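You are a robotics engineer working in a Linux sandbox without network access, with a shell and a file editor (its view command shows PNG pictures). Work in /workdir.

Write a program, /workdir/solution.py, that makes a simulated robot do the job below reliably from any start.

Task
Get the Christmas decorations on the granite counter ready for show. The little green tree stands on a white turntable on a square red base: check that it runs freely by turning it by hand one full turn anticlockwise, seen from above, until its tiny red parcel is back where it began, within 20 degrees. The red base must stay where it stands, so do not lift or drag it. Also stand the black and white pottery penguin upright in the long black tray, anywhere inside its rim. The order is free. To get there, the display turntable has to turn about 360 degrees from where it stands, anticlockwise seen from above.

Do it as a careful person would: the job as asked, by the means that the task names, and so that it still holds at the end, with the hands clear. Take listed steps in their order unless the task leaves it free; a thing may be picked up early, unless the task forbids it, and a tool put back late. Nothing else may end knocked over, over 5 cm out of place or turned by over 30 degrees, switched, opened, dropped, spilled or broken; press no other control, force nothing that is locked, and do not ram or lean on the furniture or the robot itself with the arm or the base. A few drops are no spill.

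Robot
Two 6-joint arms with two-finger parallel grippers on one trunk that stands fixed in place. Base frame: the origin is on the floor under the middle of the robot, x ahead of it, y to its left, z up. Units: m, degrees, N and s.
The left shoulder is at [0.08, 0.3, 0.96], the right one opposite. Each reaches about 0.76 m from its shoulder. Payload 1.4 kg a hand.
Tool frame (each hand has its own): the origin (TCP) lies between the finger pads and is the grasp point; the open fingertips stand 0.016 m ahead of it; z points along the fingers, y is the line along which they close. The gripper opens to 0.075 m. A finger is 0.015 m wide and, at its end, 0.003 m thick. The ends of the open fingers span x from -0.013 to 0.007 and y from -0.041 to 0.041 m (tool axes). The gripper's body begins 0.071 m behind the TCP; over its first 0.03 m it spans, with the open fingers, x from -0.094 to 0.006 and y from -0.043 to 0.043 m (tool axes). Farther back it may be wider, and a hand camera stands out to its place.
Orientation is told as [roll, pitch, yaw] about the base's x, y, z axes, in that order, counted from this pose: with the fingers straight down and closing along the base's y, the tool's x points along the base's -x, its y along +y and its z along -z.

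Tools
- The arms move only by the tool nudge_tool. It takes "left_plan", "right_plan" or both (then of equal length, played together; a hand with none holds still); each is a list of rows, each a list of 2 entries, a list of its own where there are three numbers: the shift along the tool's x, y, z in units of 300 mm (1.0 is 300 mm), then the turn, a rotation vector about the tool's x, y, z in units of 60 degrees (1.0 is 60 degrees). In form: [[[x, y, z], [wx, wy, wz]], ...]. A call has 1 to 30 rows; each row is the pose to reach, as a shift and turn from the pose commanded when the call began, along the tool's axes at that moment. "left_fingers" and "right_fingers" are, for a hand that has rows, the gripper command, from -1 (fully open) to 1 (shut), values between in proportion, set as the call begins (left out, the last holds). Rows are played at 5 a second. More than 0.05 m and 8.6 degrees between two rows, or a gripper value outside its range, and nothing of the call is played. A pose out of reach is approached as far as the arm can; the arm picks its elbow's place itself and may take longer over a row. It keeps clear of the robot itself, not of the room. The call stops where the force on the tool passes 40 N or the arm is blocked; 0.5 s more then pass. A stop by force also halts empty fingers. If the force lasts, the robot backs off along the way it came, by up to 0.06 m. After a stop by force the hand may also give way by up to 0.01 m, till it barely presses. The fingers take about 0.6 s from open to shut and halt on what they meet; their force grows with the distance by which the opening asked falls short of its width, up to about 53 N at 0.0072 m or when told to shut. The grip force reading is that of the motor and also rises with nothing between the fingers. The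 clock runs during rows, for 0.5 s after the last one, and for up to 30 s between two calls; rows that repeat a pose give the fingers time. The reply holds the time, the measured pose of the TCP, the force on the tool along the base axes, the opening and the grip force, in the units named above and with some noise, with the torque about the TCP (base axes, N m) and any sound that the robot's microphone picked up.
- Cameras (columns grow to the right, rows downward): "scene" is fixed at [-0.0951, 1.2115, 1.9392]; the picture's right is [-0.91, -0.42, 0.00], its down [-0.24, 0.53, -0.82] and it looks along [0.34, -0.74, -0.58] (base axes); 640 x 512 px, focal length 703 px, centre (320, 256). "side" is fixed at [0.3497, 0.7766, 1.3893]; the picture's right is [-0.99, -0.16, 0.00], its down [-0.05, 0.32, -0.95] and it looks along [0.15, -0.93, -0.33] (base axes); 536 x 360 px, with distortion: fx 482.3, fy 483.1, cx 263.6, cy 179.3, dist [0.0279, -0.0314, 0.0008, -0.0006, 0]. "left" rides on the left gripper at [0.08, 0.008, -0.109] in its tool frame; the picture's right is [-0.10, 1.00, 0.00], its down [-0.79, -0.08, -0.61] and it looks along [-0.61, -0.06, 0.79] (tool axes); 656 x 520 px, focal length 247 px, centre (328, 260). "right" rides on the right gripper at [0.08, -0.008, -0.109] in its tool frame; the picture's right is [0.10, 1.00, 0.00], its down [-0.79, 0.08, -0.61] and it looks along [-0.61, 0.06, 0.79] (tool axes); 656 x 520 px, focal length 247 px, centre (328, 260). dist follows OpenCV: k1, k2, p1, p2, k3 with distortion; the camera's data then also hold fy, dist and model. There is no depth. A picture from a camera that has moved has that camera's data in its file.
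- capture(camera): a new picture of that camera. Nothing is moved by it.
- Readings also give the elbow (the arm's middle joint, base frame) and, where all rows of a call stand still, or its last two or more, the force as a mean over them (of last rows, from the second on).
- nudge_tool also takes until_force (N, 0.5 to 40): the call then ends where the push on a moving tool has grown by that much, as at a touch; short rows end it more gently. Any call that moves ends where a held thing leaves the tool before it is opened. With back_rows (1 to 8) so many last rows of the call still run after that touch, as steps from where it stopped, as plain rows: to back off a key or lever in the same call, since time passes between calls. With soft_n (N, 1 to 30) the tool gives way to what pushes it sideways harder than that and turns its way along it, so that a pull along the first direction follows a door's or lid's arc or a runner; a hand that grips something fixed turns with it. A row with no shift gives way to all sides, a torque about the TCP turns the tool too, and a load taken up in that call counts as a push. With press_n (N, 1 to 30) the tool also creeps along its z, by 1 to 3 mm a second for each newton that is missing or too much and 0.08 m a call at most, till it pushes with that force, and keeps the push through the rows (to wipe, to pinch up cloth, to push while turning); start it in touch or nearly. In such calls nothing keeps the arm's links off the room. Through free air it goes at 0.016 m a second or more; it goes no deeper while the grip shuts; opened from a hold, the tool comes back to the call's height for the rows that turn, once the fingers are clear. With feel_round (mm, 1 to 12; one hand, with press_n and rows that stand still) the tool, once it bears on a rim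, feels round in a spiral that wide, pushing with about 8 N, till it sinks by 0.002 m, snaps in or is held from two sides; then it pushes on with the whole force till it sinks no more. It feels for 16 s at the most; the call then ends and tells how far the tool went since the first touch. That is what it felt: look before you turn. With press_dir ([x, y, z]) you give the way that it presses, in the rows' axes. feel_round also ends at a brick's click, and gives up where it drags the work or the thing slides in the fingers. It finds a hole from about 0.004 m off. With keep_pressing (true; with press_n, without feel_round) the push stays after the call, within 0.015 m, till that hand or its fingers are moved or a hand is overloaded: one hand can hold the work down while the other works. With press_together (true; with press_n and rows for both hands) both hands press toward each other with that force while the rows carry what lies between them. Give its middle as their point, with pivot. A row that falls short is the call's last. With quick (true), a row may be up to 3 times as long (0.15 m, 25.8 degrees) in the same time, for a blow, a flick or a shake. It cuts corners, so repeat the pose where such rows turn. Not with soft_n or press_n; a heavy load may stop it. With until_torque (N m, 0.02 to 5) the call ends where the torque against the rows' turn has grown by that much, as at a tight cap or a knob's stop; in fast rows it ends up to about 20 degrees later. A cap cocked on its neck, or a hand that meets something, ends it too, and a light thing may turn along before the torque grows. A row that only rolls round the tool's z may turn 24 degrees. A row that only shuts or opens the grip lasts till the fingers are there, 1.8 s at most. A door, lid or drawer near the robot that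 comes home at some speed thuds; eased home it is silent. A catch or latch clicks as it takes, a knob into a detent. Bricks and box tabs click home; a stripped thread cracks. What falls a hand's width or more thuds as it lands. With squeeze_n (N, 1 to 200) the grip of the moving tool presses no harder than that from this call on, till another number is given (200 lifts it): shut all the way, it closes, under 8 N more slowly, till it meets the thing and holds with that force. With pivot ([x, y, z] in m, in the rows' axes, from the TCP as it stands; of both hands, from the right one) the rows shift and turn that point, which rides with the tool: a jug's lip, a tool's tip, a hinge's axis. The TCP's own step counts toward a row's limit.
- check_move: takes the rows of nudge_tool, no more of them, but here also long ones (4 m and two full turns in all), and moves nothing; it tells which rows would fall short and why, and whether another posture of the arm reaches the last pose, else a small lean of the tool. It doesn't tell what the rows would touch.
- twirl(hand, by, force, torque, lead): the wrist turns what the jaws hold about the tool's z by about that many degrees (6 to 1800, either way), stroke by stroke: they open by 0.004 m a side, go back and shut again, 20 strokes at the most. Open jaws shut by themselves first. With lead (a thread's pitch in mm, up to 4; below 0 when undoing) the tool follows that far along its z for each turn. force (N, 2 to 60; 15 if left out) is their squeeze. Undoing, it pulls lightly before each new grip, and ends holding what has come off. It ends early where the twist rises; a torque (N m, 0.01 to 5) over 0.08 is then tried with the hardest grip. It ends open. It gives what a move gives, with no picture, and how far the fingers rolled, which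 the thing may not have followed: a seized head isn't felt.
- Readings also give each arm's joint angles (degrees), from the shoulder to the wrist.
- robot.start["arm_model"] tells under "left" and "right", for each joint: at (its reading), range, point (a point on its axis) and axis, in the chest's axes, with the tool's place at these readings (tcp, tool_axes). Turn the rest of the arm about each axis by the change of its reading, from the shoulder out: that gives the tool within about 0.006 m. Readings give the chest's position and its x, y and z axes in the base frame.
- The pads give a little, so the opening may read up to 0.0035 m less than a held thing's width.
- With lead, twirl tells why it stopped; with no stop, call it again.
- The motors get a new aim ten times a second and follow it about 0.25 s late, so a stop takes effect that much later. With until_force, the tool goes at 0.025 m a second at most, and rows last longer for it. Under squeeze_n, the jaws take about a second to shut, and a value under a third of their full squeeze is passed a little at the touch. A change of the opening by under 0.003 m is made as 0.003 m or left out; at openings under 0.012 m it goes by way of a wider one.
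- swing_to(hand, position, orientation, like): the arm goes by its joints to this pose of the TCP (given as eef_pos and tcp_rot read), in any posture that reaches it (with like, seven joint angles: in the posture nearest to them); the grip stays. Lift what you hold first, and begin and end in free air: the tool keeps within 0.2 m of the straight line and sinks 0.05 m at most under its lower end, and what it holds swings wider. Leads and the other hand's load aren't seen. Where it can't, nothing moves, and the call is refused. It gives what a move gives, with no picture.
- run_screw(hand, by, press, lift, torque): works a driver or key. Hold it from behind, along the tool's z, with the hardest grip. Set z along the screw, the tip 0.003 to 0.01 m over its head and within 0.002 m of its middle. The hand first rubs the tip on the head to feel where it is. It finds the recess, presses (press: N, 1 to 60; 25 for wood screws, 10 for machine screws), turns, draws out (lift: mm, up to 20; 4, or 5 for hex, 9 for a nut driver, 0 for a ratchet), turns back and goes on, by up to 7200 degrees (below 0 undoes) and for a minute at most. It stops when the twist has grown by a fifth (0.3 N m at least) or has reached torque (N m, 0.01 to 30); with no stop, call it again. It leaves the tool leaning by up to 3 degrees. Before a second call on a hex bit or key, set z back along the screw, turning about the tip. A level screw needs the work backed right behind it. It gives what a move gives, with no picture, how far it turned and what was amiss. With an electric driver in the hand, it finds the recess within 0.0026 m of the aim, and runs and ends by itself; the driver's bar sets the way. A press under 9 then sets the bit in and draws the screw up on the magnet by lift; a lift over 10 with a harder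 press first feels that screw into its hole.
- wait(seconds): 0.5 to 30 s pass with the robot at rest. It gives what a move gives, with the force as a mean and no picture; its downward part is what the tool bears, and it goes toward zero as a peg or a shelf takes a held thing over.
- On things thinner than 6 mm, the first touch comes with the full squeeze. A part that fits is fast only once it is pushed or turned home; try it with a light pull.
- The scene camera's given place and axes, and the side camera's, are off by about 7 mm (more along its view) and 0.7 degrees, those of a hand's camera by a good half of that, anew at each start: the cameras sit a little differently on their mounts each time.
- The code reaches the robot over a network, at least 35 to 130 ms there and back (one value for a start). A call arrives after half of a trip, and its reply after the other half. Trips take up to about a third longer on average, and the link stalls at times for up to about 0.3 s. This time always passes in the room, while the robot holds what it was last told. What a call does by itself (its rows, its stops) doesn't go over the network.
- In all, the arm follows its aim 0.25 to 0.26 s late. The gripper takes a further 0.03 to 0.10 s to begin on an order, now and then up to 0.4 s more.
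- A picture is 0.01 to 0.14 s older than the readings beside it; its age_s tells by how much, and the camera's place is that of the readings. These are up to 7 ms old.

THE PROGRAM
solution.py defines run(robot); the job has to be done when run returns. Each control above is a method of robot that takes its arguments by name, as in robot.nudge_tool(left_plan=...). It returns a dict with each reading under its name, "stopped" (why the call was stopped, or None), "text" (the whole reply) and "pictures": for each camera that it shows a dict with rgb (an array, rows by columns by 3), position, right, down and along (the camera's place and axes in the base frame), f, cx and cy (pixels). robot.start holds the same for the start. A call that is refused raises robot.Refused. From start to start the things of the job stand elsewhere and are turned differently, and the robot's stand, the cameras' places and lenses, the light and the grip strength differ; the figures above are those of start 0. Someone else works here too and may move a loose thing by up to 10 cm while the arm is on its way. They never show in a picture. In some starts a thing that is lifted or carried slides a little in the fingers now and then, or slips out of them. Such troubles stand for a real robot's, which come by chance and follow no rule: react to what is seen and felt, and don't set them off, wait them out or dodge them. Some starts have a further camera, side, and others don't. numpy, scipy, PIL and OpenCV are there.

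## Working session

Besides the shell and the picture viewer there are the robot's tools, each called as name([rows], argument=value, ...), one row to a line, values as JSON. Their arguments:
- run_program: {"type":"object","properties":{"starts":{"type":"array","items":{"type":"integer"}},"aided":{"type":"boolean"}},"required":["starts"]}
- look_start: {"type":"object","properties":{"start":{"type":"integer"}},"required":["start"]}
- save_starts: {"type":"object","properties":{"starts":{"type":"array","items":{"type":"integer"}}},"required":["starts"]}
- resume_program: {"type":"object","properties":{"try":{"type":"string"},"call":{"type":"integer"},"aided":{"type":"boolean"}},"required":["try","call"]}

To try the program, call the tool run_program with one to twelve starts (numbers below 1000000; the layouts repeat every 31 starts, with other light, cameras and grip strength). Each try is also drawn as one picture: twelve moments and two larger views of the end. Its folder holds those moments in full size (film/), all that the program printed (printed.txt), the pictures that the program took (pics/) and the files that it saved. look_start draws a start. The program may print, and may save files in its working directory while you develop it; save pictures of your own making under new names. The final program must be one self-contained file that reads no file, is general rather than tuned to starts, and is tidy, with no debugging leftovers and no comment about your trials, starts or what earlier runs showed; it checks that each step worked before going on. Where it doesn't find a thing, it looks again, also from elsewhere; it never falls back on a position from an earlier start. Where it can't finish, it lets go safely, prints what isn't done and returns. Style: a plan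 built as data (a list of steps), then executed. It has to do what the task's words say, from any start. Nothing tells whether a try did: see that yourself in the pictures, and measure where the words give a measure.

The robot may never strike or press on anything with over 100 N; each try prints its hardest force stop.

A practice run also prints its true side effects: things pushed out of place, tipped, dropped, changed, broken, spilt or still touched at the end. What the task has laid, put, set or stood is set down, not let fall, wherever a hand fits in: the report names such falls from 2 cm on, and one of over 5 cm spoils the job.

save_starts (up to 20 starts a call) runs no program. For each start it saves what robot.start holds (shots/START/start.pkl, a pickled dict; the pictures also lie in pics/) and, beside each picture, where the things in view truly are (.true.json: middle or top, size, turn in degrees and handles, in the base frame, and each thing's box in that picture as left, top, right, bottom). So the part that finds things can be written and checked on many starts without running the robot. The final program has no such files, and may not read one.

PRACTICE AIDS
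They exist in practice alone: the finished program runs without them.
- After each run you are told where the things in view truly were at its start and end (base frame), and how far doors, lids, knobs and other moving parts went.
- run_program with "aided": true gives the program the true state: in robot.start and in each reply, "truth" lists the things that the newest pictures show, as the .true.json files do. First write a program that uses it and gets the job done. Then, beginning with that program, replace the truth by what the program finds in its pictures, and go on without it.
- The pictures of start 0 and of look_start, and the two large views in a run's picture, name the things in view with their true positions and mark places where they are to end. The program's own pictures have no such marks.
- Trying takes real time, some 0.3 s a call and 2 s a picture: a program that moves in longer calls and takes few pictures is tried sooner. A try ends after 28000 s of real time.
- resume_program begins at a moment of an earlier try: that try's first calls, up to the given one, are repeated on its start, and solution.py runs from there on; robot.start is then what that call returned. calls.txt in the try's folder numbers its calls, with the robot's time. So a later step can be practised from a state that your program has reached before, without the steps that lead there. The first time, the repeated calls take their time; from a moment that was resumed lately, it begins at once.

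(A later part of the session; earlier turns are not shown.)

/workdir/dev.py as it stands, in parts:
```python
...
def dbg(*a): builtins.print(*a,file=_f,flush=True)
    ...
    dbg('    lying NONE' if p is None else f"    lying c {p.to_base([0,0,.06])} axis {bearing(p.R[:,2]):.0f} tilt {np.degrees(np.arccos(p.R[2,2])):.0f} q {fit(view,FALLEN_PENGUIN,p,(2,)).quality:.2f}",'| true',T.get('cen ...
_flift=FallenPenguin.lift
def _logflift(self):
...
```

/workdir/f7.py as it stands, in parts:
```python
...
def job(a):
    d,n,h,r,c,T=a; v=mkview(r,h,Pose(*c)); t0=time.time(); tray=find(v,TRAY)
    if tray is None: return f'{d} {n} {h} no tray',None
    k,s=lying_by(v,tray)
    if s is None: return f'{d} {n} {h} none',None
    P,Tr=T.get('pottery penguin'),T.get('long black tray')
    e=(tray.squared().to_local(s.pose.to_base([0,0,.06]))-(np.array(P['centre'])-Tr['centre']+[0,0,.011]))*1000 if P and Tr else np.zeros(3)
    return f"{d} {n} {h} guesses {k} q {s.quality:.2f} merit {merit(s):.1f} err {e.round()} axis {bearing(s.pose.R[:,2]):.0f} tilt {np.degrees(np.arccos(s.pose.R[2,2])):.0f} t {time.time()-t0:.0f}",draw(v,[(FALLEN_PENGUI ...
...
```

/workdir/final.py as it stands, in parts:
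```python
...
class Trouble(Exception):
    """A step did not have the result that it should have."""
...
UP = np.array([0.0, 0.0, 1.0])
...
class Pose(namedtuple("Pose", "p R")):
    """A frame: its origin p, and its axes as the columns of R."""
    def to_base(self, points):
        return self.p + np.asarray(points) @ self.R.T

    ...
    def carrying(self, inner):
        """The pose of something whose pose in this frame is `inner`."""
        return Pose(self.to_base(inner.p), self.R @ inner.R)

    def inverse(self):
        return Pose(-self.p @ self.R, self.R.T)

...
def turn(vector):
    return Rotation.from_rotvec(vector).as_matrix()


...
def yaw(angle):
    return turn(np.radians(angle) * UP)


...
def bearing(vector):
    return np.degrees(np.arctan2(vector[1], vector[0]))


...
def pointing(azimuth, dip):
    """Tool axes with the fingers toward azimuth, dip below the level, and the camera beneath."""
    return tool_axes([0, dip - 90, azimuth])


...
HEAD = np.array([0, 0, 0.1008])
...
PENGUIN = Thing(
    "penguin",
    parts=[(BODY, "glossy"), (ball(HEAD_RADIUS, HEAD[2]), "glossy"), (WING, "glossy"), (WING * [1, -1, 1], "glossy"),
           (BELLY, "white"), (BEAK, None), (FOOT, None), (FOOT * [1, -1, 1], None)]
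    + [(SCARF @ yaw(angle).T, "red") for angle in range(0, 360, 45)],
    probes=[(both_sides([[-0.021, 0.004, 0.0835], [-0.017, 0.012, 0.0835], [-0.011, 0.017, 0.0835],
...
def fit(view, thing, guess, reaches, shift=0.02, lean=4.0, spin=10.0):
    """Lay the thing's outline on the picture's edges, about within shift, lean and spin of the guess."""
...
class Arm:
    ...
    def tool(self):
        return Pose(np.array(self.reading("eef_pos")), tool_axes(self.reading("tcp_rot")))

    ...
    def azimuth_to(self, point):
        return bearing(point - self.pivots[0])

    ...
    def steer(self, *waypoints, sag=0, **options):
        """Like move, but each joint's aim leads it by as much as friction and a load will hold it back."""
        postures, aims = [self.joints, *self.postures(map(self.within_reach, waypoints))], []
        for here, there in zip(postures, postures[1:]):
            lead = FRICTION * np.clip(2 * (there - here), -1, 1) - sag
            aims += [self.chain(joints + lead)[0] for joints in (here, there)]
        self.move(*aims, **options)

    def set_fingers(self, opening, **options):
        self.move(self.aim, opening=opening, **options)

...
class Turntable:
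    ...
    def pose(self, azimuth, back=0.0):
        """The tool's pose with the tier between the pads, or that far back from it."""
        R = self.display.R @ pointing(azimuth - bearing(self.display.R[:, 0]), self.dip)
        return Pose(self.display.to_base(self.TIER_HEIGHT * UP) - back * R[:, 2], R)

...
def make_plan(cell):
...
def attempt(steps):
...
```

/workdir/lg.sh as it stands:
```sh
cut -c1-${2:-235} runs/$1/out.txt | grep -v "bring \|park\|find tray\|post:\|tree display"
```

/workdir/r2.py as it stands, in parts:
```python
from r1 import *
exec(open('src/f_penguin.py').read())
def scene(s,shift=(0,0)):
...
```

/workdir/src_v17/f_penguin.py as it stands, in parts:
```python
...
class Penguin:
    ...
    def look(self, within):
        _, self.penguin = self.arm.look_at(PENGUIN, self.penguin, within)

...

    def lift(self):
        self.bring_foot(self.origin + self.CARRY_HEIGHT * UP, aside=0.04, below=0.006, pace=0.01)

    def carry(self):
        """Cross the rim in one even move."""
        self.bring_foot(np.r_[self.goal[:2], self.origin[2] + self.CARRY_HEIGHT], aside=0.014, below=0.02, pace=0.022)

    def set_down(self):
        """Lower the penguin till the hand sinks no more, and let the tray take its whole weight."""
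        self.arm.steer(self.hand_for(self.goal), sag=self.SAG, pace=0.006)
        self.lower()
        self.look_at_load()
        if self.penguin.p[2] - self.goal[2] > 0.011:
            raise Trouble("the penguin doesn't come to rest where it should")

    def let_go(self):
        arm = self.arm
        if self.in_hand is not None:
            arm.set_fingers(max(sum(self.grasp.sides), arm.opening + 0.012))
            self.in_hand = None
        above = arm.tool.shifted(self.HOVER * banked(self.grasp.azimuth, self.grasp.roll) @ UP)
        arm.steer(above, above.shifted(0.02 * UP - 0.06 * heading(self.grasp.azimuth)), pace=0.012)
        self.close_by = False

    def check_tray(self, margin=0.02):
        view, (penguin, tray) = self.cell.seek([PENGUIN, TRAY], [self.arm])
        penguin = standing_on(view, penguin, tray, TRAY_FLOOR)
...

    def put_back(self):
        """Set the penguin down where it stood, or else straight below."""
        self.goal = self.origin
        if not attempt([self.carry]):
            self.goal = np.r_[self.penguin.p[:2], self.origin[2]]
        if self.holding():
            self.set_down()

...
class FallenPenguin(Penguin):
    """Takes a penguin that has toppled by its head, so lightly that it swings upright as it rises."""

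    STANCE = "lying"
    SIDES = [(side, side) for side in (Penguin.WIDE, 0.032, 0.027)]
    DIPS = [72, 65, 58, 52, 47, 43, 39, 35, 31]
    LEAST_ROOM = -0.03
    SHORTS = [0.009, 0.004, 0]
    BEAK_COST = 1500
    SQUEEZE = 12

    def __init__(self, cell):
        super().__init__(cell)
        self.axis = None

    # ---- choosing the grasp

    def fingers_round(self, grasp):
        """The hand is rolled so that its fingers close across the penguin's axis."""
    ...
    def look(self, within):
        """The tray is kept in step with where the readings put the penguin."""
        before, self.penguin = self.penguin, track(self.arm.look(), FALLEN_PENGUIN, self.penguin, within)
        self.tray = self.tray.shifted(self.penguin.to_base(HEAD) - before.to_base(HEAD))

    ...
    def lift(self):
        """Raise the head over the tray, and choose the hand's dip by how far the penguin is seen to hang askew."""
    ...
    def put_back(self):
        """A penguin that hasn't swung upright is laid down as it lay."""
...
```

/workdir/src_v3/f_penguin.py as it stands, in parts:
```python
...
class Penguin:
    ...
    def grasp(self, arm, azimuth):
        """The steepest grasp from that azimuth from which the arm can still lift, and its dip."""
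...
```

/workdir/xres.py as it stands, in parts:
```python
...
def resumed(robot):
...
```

resume_program(try="105_start324", call=107, aided=true)

```text
start 324: the program ran to its end; ended at 404 s after 13 calls; force stops 0; side effects: black tray is still touched; picture: runs/107_start324/film.png
truly, at the start (base frame, m): display turntable middle [0.55, 0.327, 1.014], turned to 0.0 degrees (shut 0.0, open 360.0); pottery penguin middle [0.686, 0.021, 0.994], turned 72.0 degrees; black tray top [0.541, 0.051, 0.938], turned 94.0 degrees; left stocking holder middle [0.245, -0.49, 0.893], turned -90.0 degrees; turning tree display middle [0.55, 0.328, 0.959], turned -90.0 degrees; stocking loop middle [0.21, -0.491, 0.844], turned -91.0 degrees; turning display switch middle [0.545, 0.391, 0.958], slid to 0.0 (shut 0.0, open 0.01); long black tray middle [0.541, 0.051, 0.945], turned 94.0 degrees; left christmas stocking middle [0.212, -0.488, 0.558], its own corners [[0.249, -0.392, 0.457], [0.196, -0.53, 0.342], [0.167, -0.602, 0.735], [0.212, -0.488, 0.821]], 20% lying open; tall cookie tin middle [0.6, 0.573, 1.048], turned -90.0 degrees
truly, at the end (base frame, m): display turntable middle [0.551, 0.33, 1.014], turned to 360.4 degrees (shut 0.0, open 360.0); pottery penguin middle [0.778, -0.006, 0.994], turned 66.0 degrees; black tray top [0.541, 0.051, 0.938], turned 94.0 degrees; long black tray middle [0.541, 0.051, 0.945], turned 94.0 degrees; left stocking holder middle [0.245, -0.49, 0.893], turned -90.0 degrees; ceramic cottage middle [0.75, 0.197, 1.354], turned -90.0 degrees; stocking loop middle [0.21, -0.491, 0.844], turned -91.0 degrees; turning tree display middle [0.55, 0.331, 0.959], turned -90.0 degrees; candle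 snuffer middle [0.85, 0.382, 0.956], turned -90.0 degrees; turning display switch middle [0.546, 0.394, 0.958], slid to 0.0 (shut 0.0, open 0.01)
truly, parts that move: display turntable turns from 0 (shut) to 360 (open) degrees: 0 at the start, 0 to 360.4 on the way, 360.4 at the end; turning display switch slides from 0 (shut) to 10 (open) mm: 0 at the start, 0 to 0 on the way, 0 at the end
```

```bash
cd /workdir; cut -c1-200 runs/107_start324/out.txt; ls runs/107_start324/pics | tail -14 | tr '\n' ' '
```

```text
RESUMED 105_start324 375.6
    follow penguin: [ 0.787  -0.0011  0.9166] tilt 4 q 0.67 l 0.74 yaw 66 head in tool [10.4  2.9 29.1] | true [0.775, -0.004, 0.994] 68.0 0
TEST start w 0.0517 g 0.1 el 30.0
#2 t=380.1  l at [0.7726 0.0111 1.0289] dip -4 az -24 lag [ 0.1  1.9 20.2] [-1.2 -1.9 -0. ] F [1.7, -0.1, 2.3] w 0.0517 g 0.0 el 19.6 
    follow penguin: [ 0.7939 -0.0021  0.9183] tilt 5 q 0.63 l 0.75 yaw 65 head in tool [12.6  4.1 32. ] | true [0.775, -0.004, 0.994] 68.0 0
TEST fwd w 0.0517 g 0.0 el 19.6
#4 t=383.8  l at [0.7738 0.0125 1.03  ] dip -5 az -23 lag [ 1.3  3.3 21.3] [-1.1 -2.5  0.4] F [1.9, -1.3, 1.7] w 0.0248 g 0.2 el 19.5 
    follow penguin: [ 0.7965 -0.0047  0.9172] tilt 3 q 0.70 l 0.78 yaw 64 head in tool [16.6  2.2 32. ] | true [0.777, -0.005, 0.994] 67.0 0
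TEST shut w 0.0248 g 0.2 el 19.5
#6 t=389.9  l at [0.7665 0.0157 1.0764] dip -10 az -23 lag [-0.1  0.6 -2.4] [0.  0.4 0. ] F [-5.4, 2.0, -0.5] w 0.0248 g 0.1 el 27.9 
    follow penguin: NONE | true [0.778, -0.006, 0.994] 66.0 0
TEST lift w 0.0248 g 0.1 el 27.9
#8 t=396.7  l at [0.7352 0.0286 1.065 ] dip -9 az -23 lag [  1.5  -0.8 -12.5] [0.2 0.9 0.1] F [7.2, -2.2, -0.2] w 0.0248 g 0.0 el 58.6 
    follow penguin: NONE | true [0.778, -0.006, 0.994] 66.0 0
TEST back w 0.0248 g 0.0 el 58.6
#10 t=401.4  l at [0.7367 0.0291 1.0466] dip -7 az -23 lag [ 0.5  1.4 36. ] [-2.1 -4.3  0.4] F [-4.4, 2.2, 2.3] w 0.0248 g 0.1 el 59.3 
    follow penguin: NONE | true [0.778, -0.006, 0.994] 66.0 0
TEST down w 0.0248 g 0.1 el 59.3
#12 t=403.7  l at [0.7368 0.029  1.0463] dip -7 az -23 lag [ 0.6  1.3 35.7] [-2.1 -4.2  0.3] F [-5.3, 1.4, 2.2] w 0.0599 g 0.1 el 59.2 
    follow penguin: NONE | true [0.778, -0.006, 0.994] 66.0 0
TEST open w 0.0599 g 0.1 el 59.2
140_left.json 140_left.png 143_left.json 143_left.png 145_left.json 145_left.png 147_left.json 147_left.png 149_left.json 149_left.png 152_left.json 152_left.png 154_left.json 154_left.png 
```

```bash
cd /workdir; python - <<'EOF'
import cv2,numpy as np
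ims=[cv2.imread(f'runs/107_start324/pics/{n}_left.png') for n in ('140','143','145')]
out=np.hstack([cv2.resize(i[130:400,190:470],None,fx=1.6,fy=1.6,interpolation=cv2.INTER_CUBIC) for i in ims])
cv2.imwrite('pics/a107.png',np.clip(out.astype(float)*1.5,0,255).astype(np.uint8))
EOF
```

```text
(no output)
```

View /workdir/pics/a107.png

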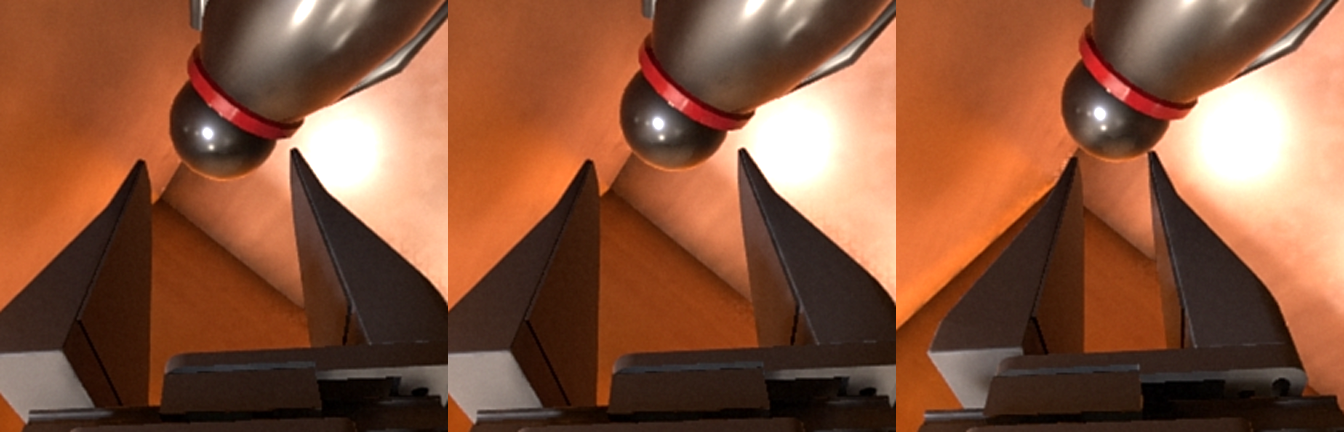

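```bash
cd /workdir; for f in $(grep -l "_tilt_test" runs/*/solution.py); do d=$(dirname $f); echo $d; grep TEST $d/out.txt | cut -c1-120 | head -18; done; grep -l "HANG" runs/*/out.txt | while read f; do echo $f $(grep -m1 "lying c" $f | grep -o "axis [-0-9]*") $(grep HANG $f | cut -c5-100) $(grep ">>>" $f | tail -1 | cut -c1-40); done; grep -n " 58[0-9]\.[0-9] s\| 59[0-9]\.[0-9] s\| 60[0-9]\.[0-9] s\| 44[0-9]\.[0-9] s" runs/106_start318/calls.txt | cut -d: -f2 | tr '\n' ';'
```

```text
runs/041_start240
TEST sq 30 level dip 23 w 0.041 g 26.1 [0.548, -0.119, 1.048] 0
TEST sq 30 +20 dip 41 w 0.041 g 26.8 [0.537, -0.121, 1.07] 18
runs/051_start2
runs/051_start29
TEST sq 16 level dip 26 w 0.0449 g 19.2 [0.541, -0.06, 1.05] 2
runs/052_start1
TEST sq 16 level dip 21 w 0.0445 g 17.4 [0.487, -0.023, 1.042] 2
TEST sq 16 +20 dip 39 w 0.0413 g 14.5 [0.475, -0.019, 1.046] 5
TEST sq 16 +-12 dip 9 w 0.0413 g 14.4 [0.505, -0.019, 1.028] 26
TEST sq 16 +0 dip 20 w 0.0413 g 14.9 [0.49, -0.02, 1.037] 17
TEST sq 10 level dip 20 w 0.0413 g 11.0 [0.49, -0.02, 1.036] 16
TEST sq 10 +20 dip 39 w 0.0413 g 11.5 [0.475, -0.02, 1.046] 4
TEST sq 10 +-12 dip 9 w 0.0413 g 11.0 [0.503, -0.02, 1.029] 23
TEST sq 10 +0 dip 20 w 0.0413 g 11.4 [0.488, -0.021, 1.037] 12
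TEST sq 7 level dip 20 w 0.0413 g 11.1 [0.488, -0.021, 1.037] 12
TEST sq 7 +20 dip 39 w 0.0413 g 10.8 [0.473, -0.02, 1.045] 8
TEST sq 7 +-12 dip 9 w 0.0413 g 10.7 [0.502, -0.02, 1.028] 22
TEST sq 7 +0 dip 20 w 0.0413 g 10.8 [0.486, -0.02, 1.036] 11
TEST sq 5 level dip 20 w 0.0415 g 6.5 [0.486, -0.02, 1.036] 11
TEST sq 5 +20 dip 39 w 0.0415 g 6.8 [0.473, -0.02, 1.046] 6
TEST sq 5 +-12 dip 9 w 0.0415 g 6.2 [0.497, -0.021, 1.027] 14
TEST sq 5 +0 dip 20 w 0.0415 g 6.0 [0.481, -0.021, 1.038] 4
runs/052_start29
TEST sq 16 level dip 25 w 0.0447 g 19.1 [0.485, -0.076, 1.044] 2
TEST sq 16 +20 dip 43 w 0.0447 g 18.8 [0.475, -0.074, 1.05] 5
TEST sq 16 +-12 dip 14 w 0.0447 g 18.8 [0.492, -0.077, 1.04] 25
TEST sq 16 +0 dip 24 w 0.0447 g 19.0 [0.483, -0.076, 1.045] 15
TEST sq 10 level dip 25 w 0.0449 g 12.6 [0.482, -0.076, 1.045] 15
TEST sq 10 +20 dip 43 w 0.0449 g 12.8 [0.476, -0.073, 1.049] 2
TEST sq 10 +-12 dip 14 w 0.0449 g 13.2 [0.492, -0.077, 1.042] 24
TEST sq 10 +0 dip 24 w 0.0449 g 12.3 [0.482, -0.075, 1.045] 14
TEST sq 7 level dip 24 w 0.0451 g 6.8 [0.482, -0.075, 1.046] 14
runs/069_start234/out.txt axis 14 HANG dip 2 tilt 4 head [-7. 0. 0.] | true [0.531, -0.119, 1.054] 7 >>> The penguin stands in the tray, 5 mm
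runs/070_start11/out.txt axis -15 HANG dip 18 tilt 19 head [-1. 1. 5.] | true [0.555, -0.137, 1.048] 18 >>> The penguin stands in the tray, 2 mm
runs/071_start3/out.txt axis 17 HANG dip -35 tilt 70 head [-6. -5. 10.] | true [0.537, 0.002, 0.998] 0 >>> The penguin stands in the tray, 6 mm
runs/072_start1/out.txt axis -121 HANG dip -1 tilt 3 head [-8. -2. 37.] | true [0.557, -0.034, 1.043] 25 >>> The penguin stands in the tray, 2 mm
runs/073_start253/out.txt axis -72 HANG dip 4 tilt 8 head [ 4. 0. 13.] | true None None >>> The penguin stands in the tray, 6 mm
runs/093_start234/out.txt axis 14 HANG dip 18 tilt 18 head [1. 0. 6.] | true [0.548, -0.115, 1.046] 19 >>> The penguin stands in the tray, 4 mm
runs/094_start11/out.txt axis -13 HANG dip 17 tilt 18 head [1. 1. 6.] | true [0.553, -0.131, 1.046] 18 >>> The penguin stands in the tray, 0 mm
runs/095_start3/out.txt axis 16 HANG dip -16 tilt 65 head [-5. -3. 13.] | true [0.585, 0.002, 0.977] 81 HANG dip 15 tilt 16 head [-5. -0. -3.] | true [0.546, -0.001, 1.042] 16 >>> The penguin stands in the tray, 6 mm
runs/098_start279/out.txt axis 167 HANG dip 17 tilt 19 head [5. 1. 9.] | true [0.547, -0.037, 1.045] 17 >>> The penguin stands in the tray, 18 m
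runs/106_start318/out.txt axis 180 HANG dip -8 tilt 9 head [ 9. 5. -13.] | true [0.551, -0.115, 1.116] 150 >>> Not done: stand the penguin in the t
133 442.5 s nudge_tool;134 445.6 s nudge_tool;135 445.8 s capture;168 581.2 s nudge_tool;169 581.4 s capture;170 587.7 s nudge_tool;171 587.9 s capture;172 593.0 s nudge_tool;173 598.1 s nudge_tool;174 603.1 s nudge_tool;175 603.2 s capture;
```

```bash
cd /workdir; cut -c1-220 x15.py; echo ------; cut -c1-220 x16.py | head -30; echo ------; cut -c1-200 x17.py | head -20; for r in 093_start234 094_start11 095_start3; do head -1 runs/$r/out.txt; done
```

```text
def _topple(self):
    """dev only: knock the penguin over to have something to practise on"""
    arm=self.arm; rng=np.random.default_rng(int(1e4*abs(arm.tool.p[1]))+int(self.cell.readings['t']*10))
    mode=rng.integers(0,4); az=self.grasp.azimuth
    arm.set_fingers(0.075); self.in_hand=None; t=arm.tool
    if mode<2:
        s=1 if mode else -1
        arm.move(t.shifted(0.006*UP+0.075*heading(az+s*rng.uniform(80,100))),pace=0.02)
    else:
        arm.move(t.shifted(0.01*UP-0.05*heading(az)),pace=0.02); arm.set_fingers(0.02)
        arm.move(arm.within_reach(t.shifted(0.01*UP+0.035*heading(az+rng.uniform(-20,20)))),pace=0.02)
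    arm.move(arm.within_reach(arm.aim.shifted(0.05*UP-0.04*heading(az)),0.1)); self.close_by=False
    dbg('TOPPLE mode',mode)
def _tour(self):
    for arm in (self.cell.right,self.cell.left):
        for L in self.cell.lookouts(arm):
            self.cell.bring(arm,L); arm.look()
    dbg('TRUTH',_TRUTH.get('pottery penguin'))
Penguin.topple=_topple; Penguin.tour=_tour
_plan=make_plan
def make_plan(cell):
    j=_plan(cell)[1]; p=j.steps[0].__self__
    return [j._replace(steps=j.steps[:7]+[p.topple,p.tour],tries=2)]
------
def _run(robot):
    cell=resumed(robot); job=make_plan(cell)[2]
    attempt(job.steps); attempt([job.back_off]); dbg('TRUTH',_TRUTH.get('pottery penguin'))
------
_plan=make_plan; _main=_run; _Cell=Cell; ROUNDS=4
def make_plan(cell): return _plan(cell)[1:]
def _run(robot):
    global Cell
    cell=resumed(robot); Cell=lambda r: cell
    class _C: pass
    try: _main(robot)
    finally: dbg('TRUTH',_TRUTH.get('pottery penguin'))
def _step():
    return '/'.join(f.name for f in traceback.extract_stack() if f.name in dir(Turntable)+dir(Penguin)+dir(_Cell) and not f.name.startswith('_'))
RESUMED 040_start234 60.5
RESUMED 053_start11 102.8
RESUMED 053_start3 109.7
```

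```bash
cd /workdir; python - <<'EOF'
s=open('src/f_penguin.py').read()
old=s[s.index('    def lift(self):\n        """Raise the head over the tray'):s.index('    def put_back(self):\n        """A penguin that hasn')]
new='''    def lift(self):
        """Raise the head over the tray; if the penguin doesn't swing down there, ease the grip and try again."""
        arm, head, place = self.arm, self.in_hand.to_base(HEAD), self.place(self.grasp)
        azimuth, self.origin = 0.6 * arm.azimuth_to(place), None
        steep, level = (Pose(place + HEAD + self.CARRY_HEIGHT * UP - R @ head, R)
                        for R in (pointing(azimuth, 38), pointing(azimuth, 0)))
        for squeeze in (self.SQUEEZE, self.LEAST_SQUEEZE):
            arm.steer(steep, sag=self.SAG, pace=0.012)
            arm.set_fingers(self.SHUT, squeeze_n=squeeze)
            arm.steer(level, sag=self.SAG, pace=0.012)
            hanging = self.hanging(head, level.R.T @ yaw(azimuth + 90 - bearing(self.in_hand.R[1])))
            in_hand = arm.tool.inverse().carrying(hanging.pose)
            dip = np.degrees(np.arctan2(-in_hand.R[2, 2], -in_hand.R[0, 2]))
            if hanging.quality > 0.4 and -20 < dip < 55:
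                self.in_hand, self.level_hand = in_hand, pointing(azimuth, np.clip(dip, 2, 42))
                self.grasp, self.origin, self.goal = self.grasp._replace(azimuth=azimuth), place, place
                return
        raise Trouble("the penguin doesn't swing upright")

    def hanging(self, head, upright):
        """The penguin as it is seen to hang, given its head's place and its upright axes in the tool frame."""
        view, swings = self.arm.look(), [turn(np.radians([0, angle, 0])) @ upright for angle in range(-48, 49, 12)]
        guesses = [self.arm.tool.carrying(Pose(head - swing @ HEAD, swing)) for swing in swings]
        return max((fit(view, PENGUIN, guess, (14, 9, 6, 4, 3, 2, 2), lean=10) for guess in guesses), key=merit)

'''
s=s.replace(old,new).replace("    SQUEEZE = 12\n","    SQUEEZE, LEAST_SQUEEZE = 12, 5\n")
open('src/f_penguin.py','w').write(s)
d=open('dev.py').read()
d=d[:d.index('_flift=FallenPenguin.lift')]+'''_hang=FallenPenguin.hanging
def _loghang(self,*a):
    h=_hang(self,*a); i=self.arm.tool.inverse().carrying(h.pose); T=_TRUTH.get('pottery penguin',{})
    dbg(f"    HANG dip {np.degrees(np.arctan2(-i.R[2, 2], -i.R[0, 2])):.0f} q {h.quality:.2f} tilt {np.degrees(np.arccos(h.pose.R[2,2])):.0f} head {(1000*i.to_base(HEAD)).round()} | true",T.get('centre'),T.get('tilt')); return h
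FallenPenguin.hanging=_loghang
'''
open('dev.py','w').write(d)
EOF
(echo; echo; cat xres.py; cat <<'EOF'
def _run(robot):
    cell=resumed(robot); job=make_plan(cell)[3]
    for _ in range(2):
        ok=attempt(job.steps); attempt([job.back_off])
        if ok: break
    dbg('TRUTH',_TRUTH.get('pottery penguin'))
EOF
) > x20.py; printf "106_start318 445.8\n103_start318 447.5\n040_start234 60.5\n053_start11 102.8\n053_start3 109.7\n" > resume_from.txt; sh mk.sh x20.py
```

```text
(no output)
```

resume_program(try="106_start318", call=135, aided=true)

```text
start 318: the program ran to its end; ended at 590 s after 27 calls; force stops 0; side effects: penguin figurine tipped; picture: runs/108_start318/film.png
truly, at the start (base frame, m): display turntable middle [0.55, 0.24, 1.014], turned to 0.0 degrees (shut 0.0, open 360.0); pottery penguin middle [0.686, -0.092, 0.994], turned 51.0 degrees; black tray top [0.545, -0.044, 0.938], turned -92.0 degrees; turning display switch middle [0.545, 0.304, 0.958], slid to 0.0 (shut 0.0, open 0.01); turning tree display middle [0.55, 0.241, 0.959], turned -90.0 degrees; left stocking holder middle [0.245, -0.59, 0.893], turned -90.0 degrees; stocking loop middle [0.21, -0.591, 0.844], turned -91.0 degrees; long black tray middle [0.545, -0.044, 0.945], turned -92.0 degrees; tall cookie tin middle [0.6, 0.486, 1.048], turned -90.0 degrees; near cupboard left door middle [0.493, 0.348, 0.509], turned to 0.0 degrees (shut 0.0, open 88.0); left christmas stocking middle [0.212, -0.588, 0.558], its own corners [[0.249, -0.492, 0.457], [0.196, -0.63, 0.342], [0.167, -0.702, 0.735], [0.212, -0.588, 0.821]], 20% lying open; near cupboard right door middle [0.493, -0.17, 0.509], turned to 0.0 degrees (shut 0.0, open 88.0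); cookie tin lid middle [0.6, 0.486, 1.155], turned -90.0 degrees
truly, at the end (base frame, m): display turntable middle [0.551, 0.241, 1.014], turned to 363.0 degrees (shut 0.0, open 360.0); pottery penguin middle [0.667, -0.062, 0.963], turned 134.0 degrees; black tray top [0.544, -0.044, 0.938], turned -92.0 degrees; turning display switch middle [0.546, 0.304, 0.958], slid to 0.0 (shut 0.0, open 0.01); turning tree display middle [0.55, 0.241, 0.959], turned -90.0 degrees; long black tray middle [0.544, -0.044, 0.945], turned -92.0 degrees; tall cookie tin middle [0.6, 0.486, 1.048], turned -90.0 degrees; left stocking holder middle [0.245, -0.59, 0.893], turned -90.0 degrees; cookie tin lid middle [0.6, 0.486, 1.155], turned -90.0 degrees; stocking loop middle [0.21, -0.591, 0.844], turned -91.0 degrees
truly, parts that move: display turntable turns from 0 (shut) to 360 (open) degrees: 0 at the start, 0 to 363 on the way, 363 at the end; turning display switch slides from 0 (shut) to 10 (open) mm: 0 at the start, 0 to 0 on the way, 0 at the end; near cupboard left door turns from 0 (shut) to 88 (open) degrees: 0 at the start, 0 to 0 on the way, 0 at the end; near cupboard right door turns from 0 (shut) to 88 (open) degrees: 0 at the start, 0 to 0 on the way, 0 at the end
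Reach head: something holds the hand back.
Reach head: something holds the hand back.
```

```bash
cd /workdir; sh lg.sh 108_start318 200 | head -30; sed -n 124,137p runs/106_start318/calls.txt | tr '\n' ';'; sed -n 124,137p runs/108_start318/calls.txt | tr '\n' ';'
```

```text
RESUMED 106_start318 445.3
    lying c [ 0.6655 -0.0654  0.97  ] axis -128 tilt 98 q 0.83 | true [0.651, -0.067, 0.963] 99
    GRASP right az 18 dip 47 roll 0 short 0 gaps [ -9. 198.  34.  31. 146. 202.  84.  61.] sides (0.026, 0.026) penguin [ 0.7022 -0.0187  0.978 ] yaw 244 place [ 0.5553 -0.0611  0.9424] post [ 0.002 -
    lying c [ 0.6678 -0.0624  0.9737] axis -128 tilt 98 q 0.78 | true [0.651, -0.067, 0.963] 99
    GRASP right az 36 dip 47 roll 0 short 0.009 gaps [ -6. 228.  37.  38. 146. 202.  86.  61.] sides (0.026, 0.026) penguin [ 0.7042 -0.0154  0.9824] yaw 246 place [ 0.5567 -0.0583  0.9469] post [ 0.0
#5 t=487.7 approach r at [ 0.5952 -0.1316  1.0575] dip 44 az 35 lag [ 3.5  4.3 20.2] [ 0.6 -2.8  0. ] F [-7.5, -1.1, -3.7] w 0.0522 g 0.0 el 47.2 
    track c [ 0.6611 -0.0635  0.9672] moved [-7. -1. -6.] axis -127 tilt 98 q 0.78 head in tool [ 27.6  16.7 105.9] | true [0.651, -0.067, 0.963] 99
#7 t=492.0 approach r at [ 0.6015 -0.1253  1.021 ] dip 46 az 35 lag [ 7.2  1.4 18.6] [ 0.4 -2.5  0.4] F [3.2, -0.3, 1.8] w 0.0522 g 0.2 el 51.2 
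    track c [ 0.6575 -0.0588  0.9678] moved [-3.  5.  1.] axis -127 tilt 98 q 0.76 head in tool [ 4.5 12.3 74.1] | true [0.651, -0.067, 0.963] 99
#9 t=496.4 approach r at [ 0.6116 -0.11    1.0113] dip 45 az 35 lag [ 7.3  2.  26.8] [ 0.7 -3.   0.5] F [0.0, -0.2, 1.2] w 0.0522 g 0.0 el 48.2 
    track c [ 0.6575 -0.0593  0.9679] moved [-0. -0. -0.] axis -128 tilt 99 q 0.76 head in tool [12.9  8.1 55. ] | true [0.651, -0.067, 0.963] 99
#11 t=503.4 reach_head r at [ 0.6374 -0.0932  0.9956] dip 44 az 34 lag [ 7.6  1.8 30.9] [ 0.6 -3.1  0.2] F [-8.7, -3.6, -1.9] w 0.0522 g 0.0 el 38.2 
>>> Reach head: something holds the hand back.
#12 t=508.9 withdraw/let_go r at [ 0.5932 -0.1243  1.0694] dip 42 az 34 lag [ 5.2  5.3 12.4] [ 0.  -1.1  0.1] F [6.6, 1.5, 3.2] w 0.0522 g 0.1 el 48.3 
    lying c [ 0.6683 -0.0591  0.9697] axis -128 tilt 98 q 0.84 | true [0.654, -0.065, 0.963] 99
    GRASP right az 18 dip 47 roll 0 short 0.004 gaps [ -7. 197.  33.  35. 146. 203.  87.  61.] sides (0.026, 0.026) penguin [ 0.7047 -0.0121  0.9778] yaw 245 place [ 0.5533 -0.0556  0.9428] post [-0.0
    lying c [ 0.6744 -0.0594  0.9732] axis -128 tilt 99 q 0.80 | true [0.654, -0.065, 0.963] 99
    GRASP right az 18 dip 47 roll 0 short 0.004 gaps [ -7. 195.  33.  34. 145. 201.  89.  61.] sides (0.026, 0.026) penguin [ 0.7106 -0.0124  0.9824] yaw 247 place [ 0.5569 -0.0555  0.9477] post [-0.0
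#19 t=562.0 approach r at [ 0.597  -0.107   1.0552] dip 44 az 19 lag [ 5.   5.5 22.3] [ 0.8 -2.7  0.4] F [-2.6, -0.7, -0.3] w 0.0518 g 0.1 el 47.8 
    track c [ 0.664  -0.061   0.9682] moved [-11.  -1.  -5.] axis -128 tilt 99 q 0.78 head in tool [28.6 22.8 96.4] | true [0.654, -0.065, 0.963] 99
#21 t=567.7 approach r at [ 0.5987 -0.1065  1.0304] dip 44 az 18 lag [ 6.9  4.3 14.3] [ 0.1 -1.8  0.5] F [5.7, 2.7, 2.2] w 0.0518 g 0.1 el 53.7 
    track c [ 0.6608 -0.059   0.9697] moved [-3.  2.  2.] axis -128 tilt 98 q 0.80 head in tool [12.8 15.2 75.4] | true [0.654, -0.065, 0.963] 99
#23 t=572.3 approach r at [ 0.6123 -0.0995  1.0034] dip 46 az 18 lag [ 6.9  2.3 20.6] [ 0.2 -2.5  0.3] F [-5.4, -3.4, -2.8] w 0.0518 g 0.1 el 51.4 
    track c [ 0.6596 -0.0575  0.969 ] moved [-1.  1. -0.] axis -128 tilt 98 q 0.80 head in tool [ 6.5  9.  45.8] | true [0.654, -0.065, 0.963] 99
#25 t=579.3 reach_head r at [ 0.6417 -0.0879  0.9978] dip 43 az 18 lag [ 7.2  3.7 34.9] [ 1.1 -3.6  0.3] F [-7.9, -3.7, 0.2] w 0.0518 g 0.0 el 40.9 
>>> Reach head: something holds the hand back.
#26 t=585.1 withdraw/let_go r at [ 0.59   -0.103   1.0695] dip 41 az 18 lag [ 7.   3.2 10.3] [-0.2 -1.3  0.7] F [6.4, 1.9, 3.7] w 0.0518 g 0.0 el 53.2 
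TRUTH {'name': 'pottery penguin', 'centre': [0.667, -0.062, 0.963], 'size': [0.082, 0.067, 0.121], 'yaw': 134.0, 'tilt': 99, 'foot_top_z': [0.906, 1.02]}
124 413.6 s capture;125 417.2 s nudge_tool;126 417.3 s capture;127 420.7 s nudge_tool;128 420.8 s capture;129 426.7 s nudge_tool;130 428.7 s nudge_tool;131 432.6 s nudge_tool;132 437.7 s nudge_tool;133 442.5 s nudge_tool;134 445.6 s nudge_tool;135 445.8 s capture;136 450.7 s nudge_tool;137 450.9 s capture;124 413.4 s capture;125 417.0 s nudge_tool;126 417.1 s capture;127 420.4 s nudge_tool;128 420.6 s capture;129 426.4 s nudge_tool;130 428.5 s nudge_tool;131 432.4 s nudge_tool;132 437.5 s nudge_tool;133 442.1 s nudge_tool;134 445.2 s nudge_tool;135 445.3 s capture;136 447.5 s nudge_tool;137 447.6 s capture;
```

View /workdir/runs/108_start318/film.png

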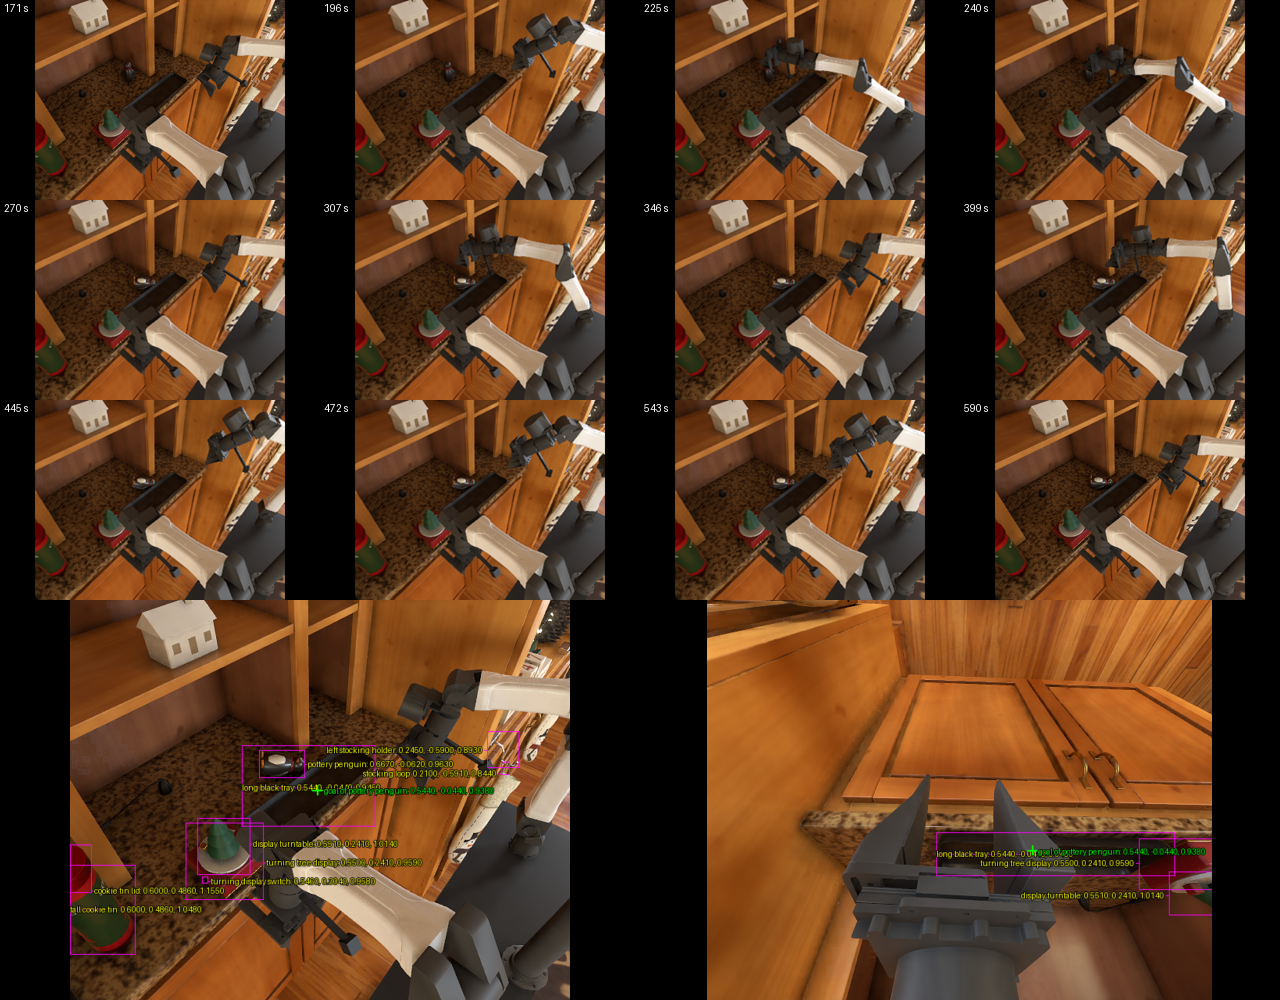

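```bash
cd /workdir; ls; cat mk.sh; diff -r src src_v17; cat resume_from.txt
```

```text
__pycache__
c1.py
c2.py
c3.py
c4.py
c5.py
c6.py
c7.py
c8.py
c9.py
crops.py
dev.py
dims.py
dr.py
ds.py
e1.py
e2.py
e3.py
exp.txt
f1.py
f2.py
f3.py
f4.py
f5.py
f6.py
f7.py
final.py
fing.py
fviews.pkl
fviews2.pkl
geo.py
gs.py
j1.py
j2.py
k1.py
k2.py
k3.py
k4.py
k5.py
k6.py
k7.pkl
k7.py
k8.py
k9.py
kin.py
lg.sh
m1.py
m2.py
m3.py
m4.py
m5.py
mk.sh
mont.py
off.py
old_final.py
p1.py
p2.py
p3.pkl
p3.py
p4.py
p5.py
p6.py
pc.py
pd.py
pics
pmodel.pkl
post.py
pviews.pkl
pviews2.pkl
q1.py
q2.py
r1.py
r2.py
r3.py
r4.py
r5.py
r6.py
r7.py
resume_from.txt
runs
shots
solution.py
sposes.pkl
src
src_v1
src_v10
src_v11
src_v12
src_v13
src_v14
src_v15
src_v16
src_v17
src_v2
src_v3
src_v4
src_v5
src_v6
src_v7
src_v8
src_v9
st.py
start0
summ.py
sviews.pkl
t1.py
t2.py
t3.py
t4.py
t5.py
t6.py
t7.py
t8.py
t9.py
td.py
v1.py
v10.py
v11.py
v12.py
v13.py
v14.py
v15.py
v16.py
v2.py
v3.py
v4.py
v5.py
v6.py
v7.py
v8.py
v9.pkl
v9.py
vis.py
w1.py
w2.py
w3.pkl
w3.py
w4.py
x1.py
x10.py
x11.py
x12.py
x13.py
x14.py
x15.py
x16.py
x17.py
x18.py
x19.py
x19f.py
x2.py
x20.py
x3.py
x5.py
x6.py
x7.py
x8.py
x9.py
xlib.py
xres.py
xx.py
zoom.py
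cd /workdir; cat src/[a-g]_*.py > final.py; cat final.py dev.py $1 > solution.py; python -m py_compile solution.py
diff -r src/f_penguin.py src_v17/f_penguin.py
308c308
<     SQUEEZE, LEAST_SQUEEZE = 12, 5
---
>     SQUEEZE = 12
361c361
<         """Raise the head over the tray; if the penguin doesn't swing down there, ease the grip and try again."""
---
>         """Raise the head over the tray, and choose the hand's dip by how far the penguin is seen to hang askew."""
364,383c364,375
<         steep, level = (Pose(place + HEAD + self.CARRY_HEIGHT * UP - R @ head, R)
<                         for R in (pointing(azimuth, 38), pointing(azimuth, 0)))
<         for squeeze in (self.SQUEEZE, self.LEAST_SQUEEZE):
<             arm.steer(steep, sag=self.SAG, pace=0.012)
<             arm.set_fingers(self.SHUT, squeeze_n=squeeze)
<             arm.steer(level, sag=self.SAG, pace=0.012)
<             hanging = self.hanging(head, level.R.T @ yaw(azimuth + 90 - bearing(self.in_hand.R[1])))
<             in_hand = arm.tool.inverse().carrying(hanging.pose)
<             dip = np.degrees(np.arctan2(-in_hand.R[2, 2], -in_hand.R[0, 2]))
<             if hanging.quality > 0.4 and -20 < dip < 55:
<                 self.in_hand, self.level_hand = in_hand, pointing(azimuth, np.clip(dip, 2, 42))
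<                 self.grasp, self.origin, self.goal = self.grasp._replace(azimuth=azimuth), place, place
<                 return
<         raise Trouble("the penguin doesn't swing upright")
< 
<     def hanging(self, head, upright):
<         """The penguin as it is seen to hang, given its head's place and its upright axes in the tool frame."""
<         view, swings = self.arm.look(), [turn(np.radians([0, angle, 0])) @ upright for angle in range(-48, 49, 12)]
<         guesses = [self.arm.tool.carrying(Pose(head - swing @ HEAD, swing)) for swing in swings]
<         return max((fit(view, PENGUIN, guess, (14, 9, 6, 4, 3, 2, 2), lean=10) for guess in guesses), key=merit)
---
>         for R in (pointing(azimuth, 38), pointing(azimuth, 0)):
>             arm.steer(Pose(place + HEAD + self.CARRY_HEIGHT * UP - R @ head, R), sag=self.SAG, pace=0.012)
>         view, upright = arm.look(), R.T @ yaw(azimuth + 90 - bearing(self.in_hand.R[1]))
>         swings = [turn(np.radians([0, angle, 0])) @ upright for angle in range(-48, 49, 12)]
>         guesses = [arm.tool.carrying(Pose(head - swing @ HEAD, swing)) for swing in swings]
>         hanging = max((fit(view, PENGUIN, guess, (14, 9, 6, 4, 3, 2, 2), lean=10) for guess in guesses), key=merit)
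>         self.in_hand = arm.tool.inverse().carrying(hanging.pose)
>         dip = np.degrees(np.arctan2(-self.in_hand.R[2, 2], -self.in_hand.R[0, 2]))
>         if hanging.quality < 0.4 or not -20 < dip < 55:
>             raise Trouble("the penguin doesn't swing upright")
>         self.level_hand = pointing(azimuth, np.clip(dip, 2, 42))
>         self.grasp, self.origin, self.goal = self.grasp._replace(azimuth=azimuth), place, place
106_start318 445.8
103_start318 447.5
040_start234 60.5
053_start11 102.8
053_start3 109.7
```

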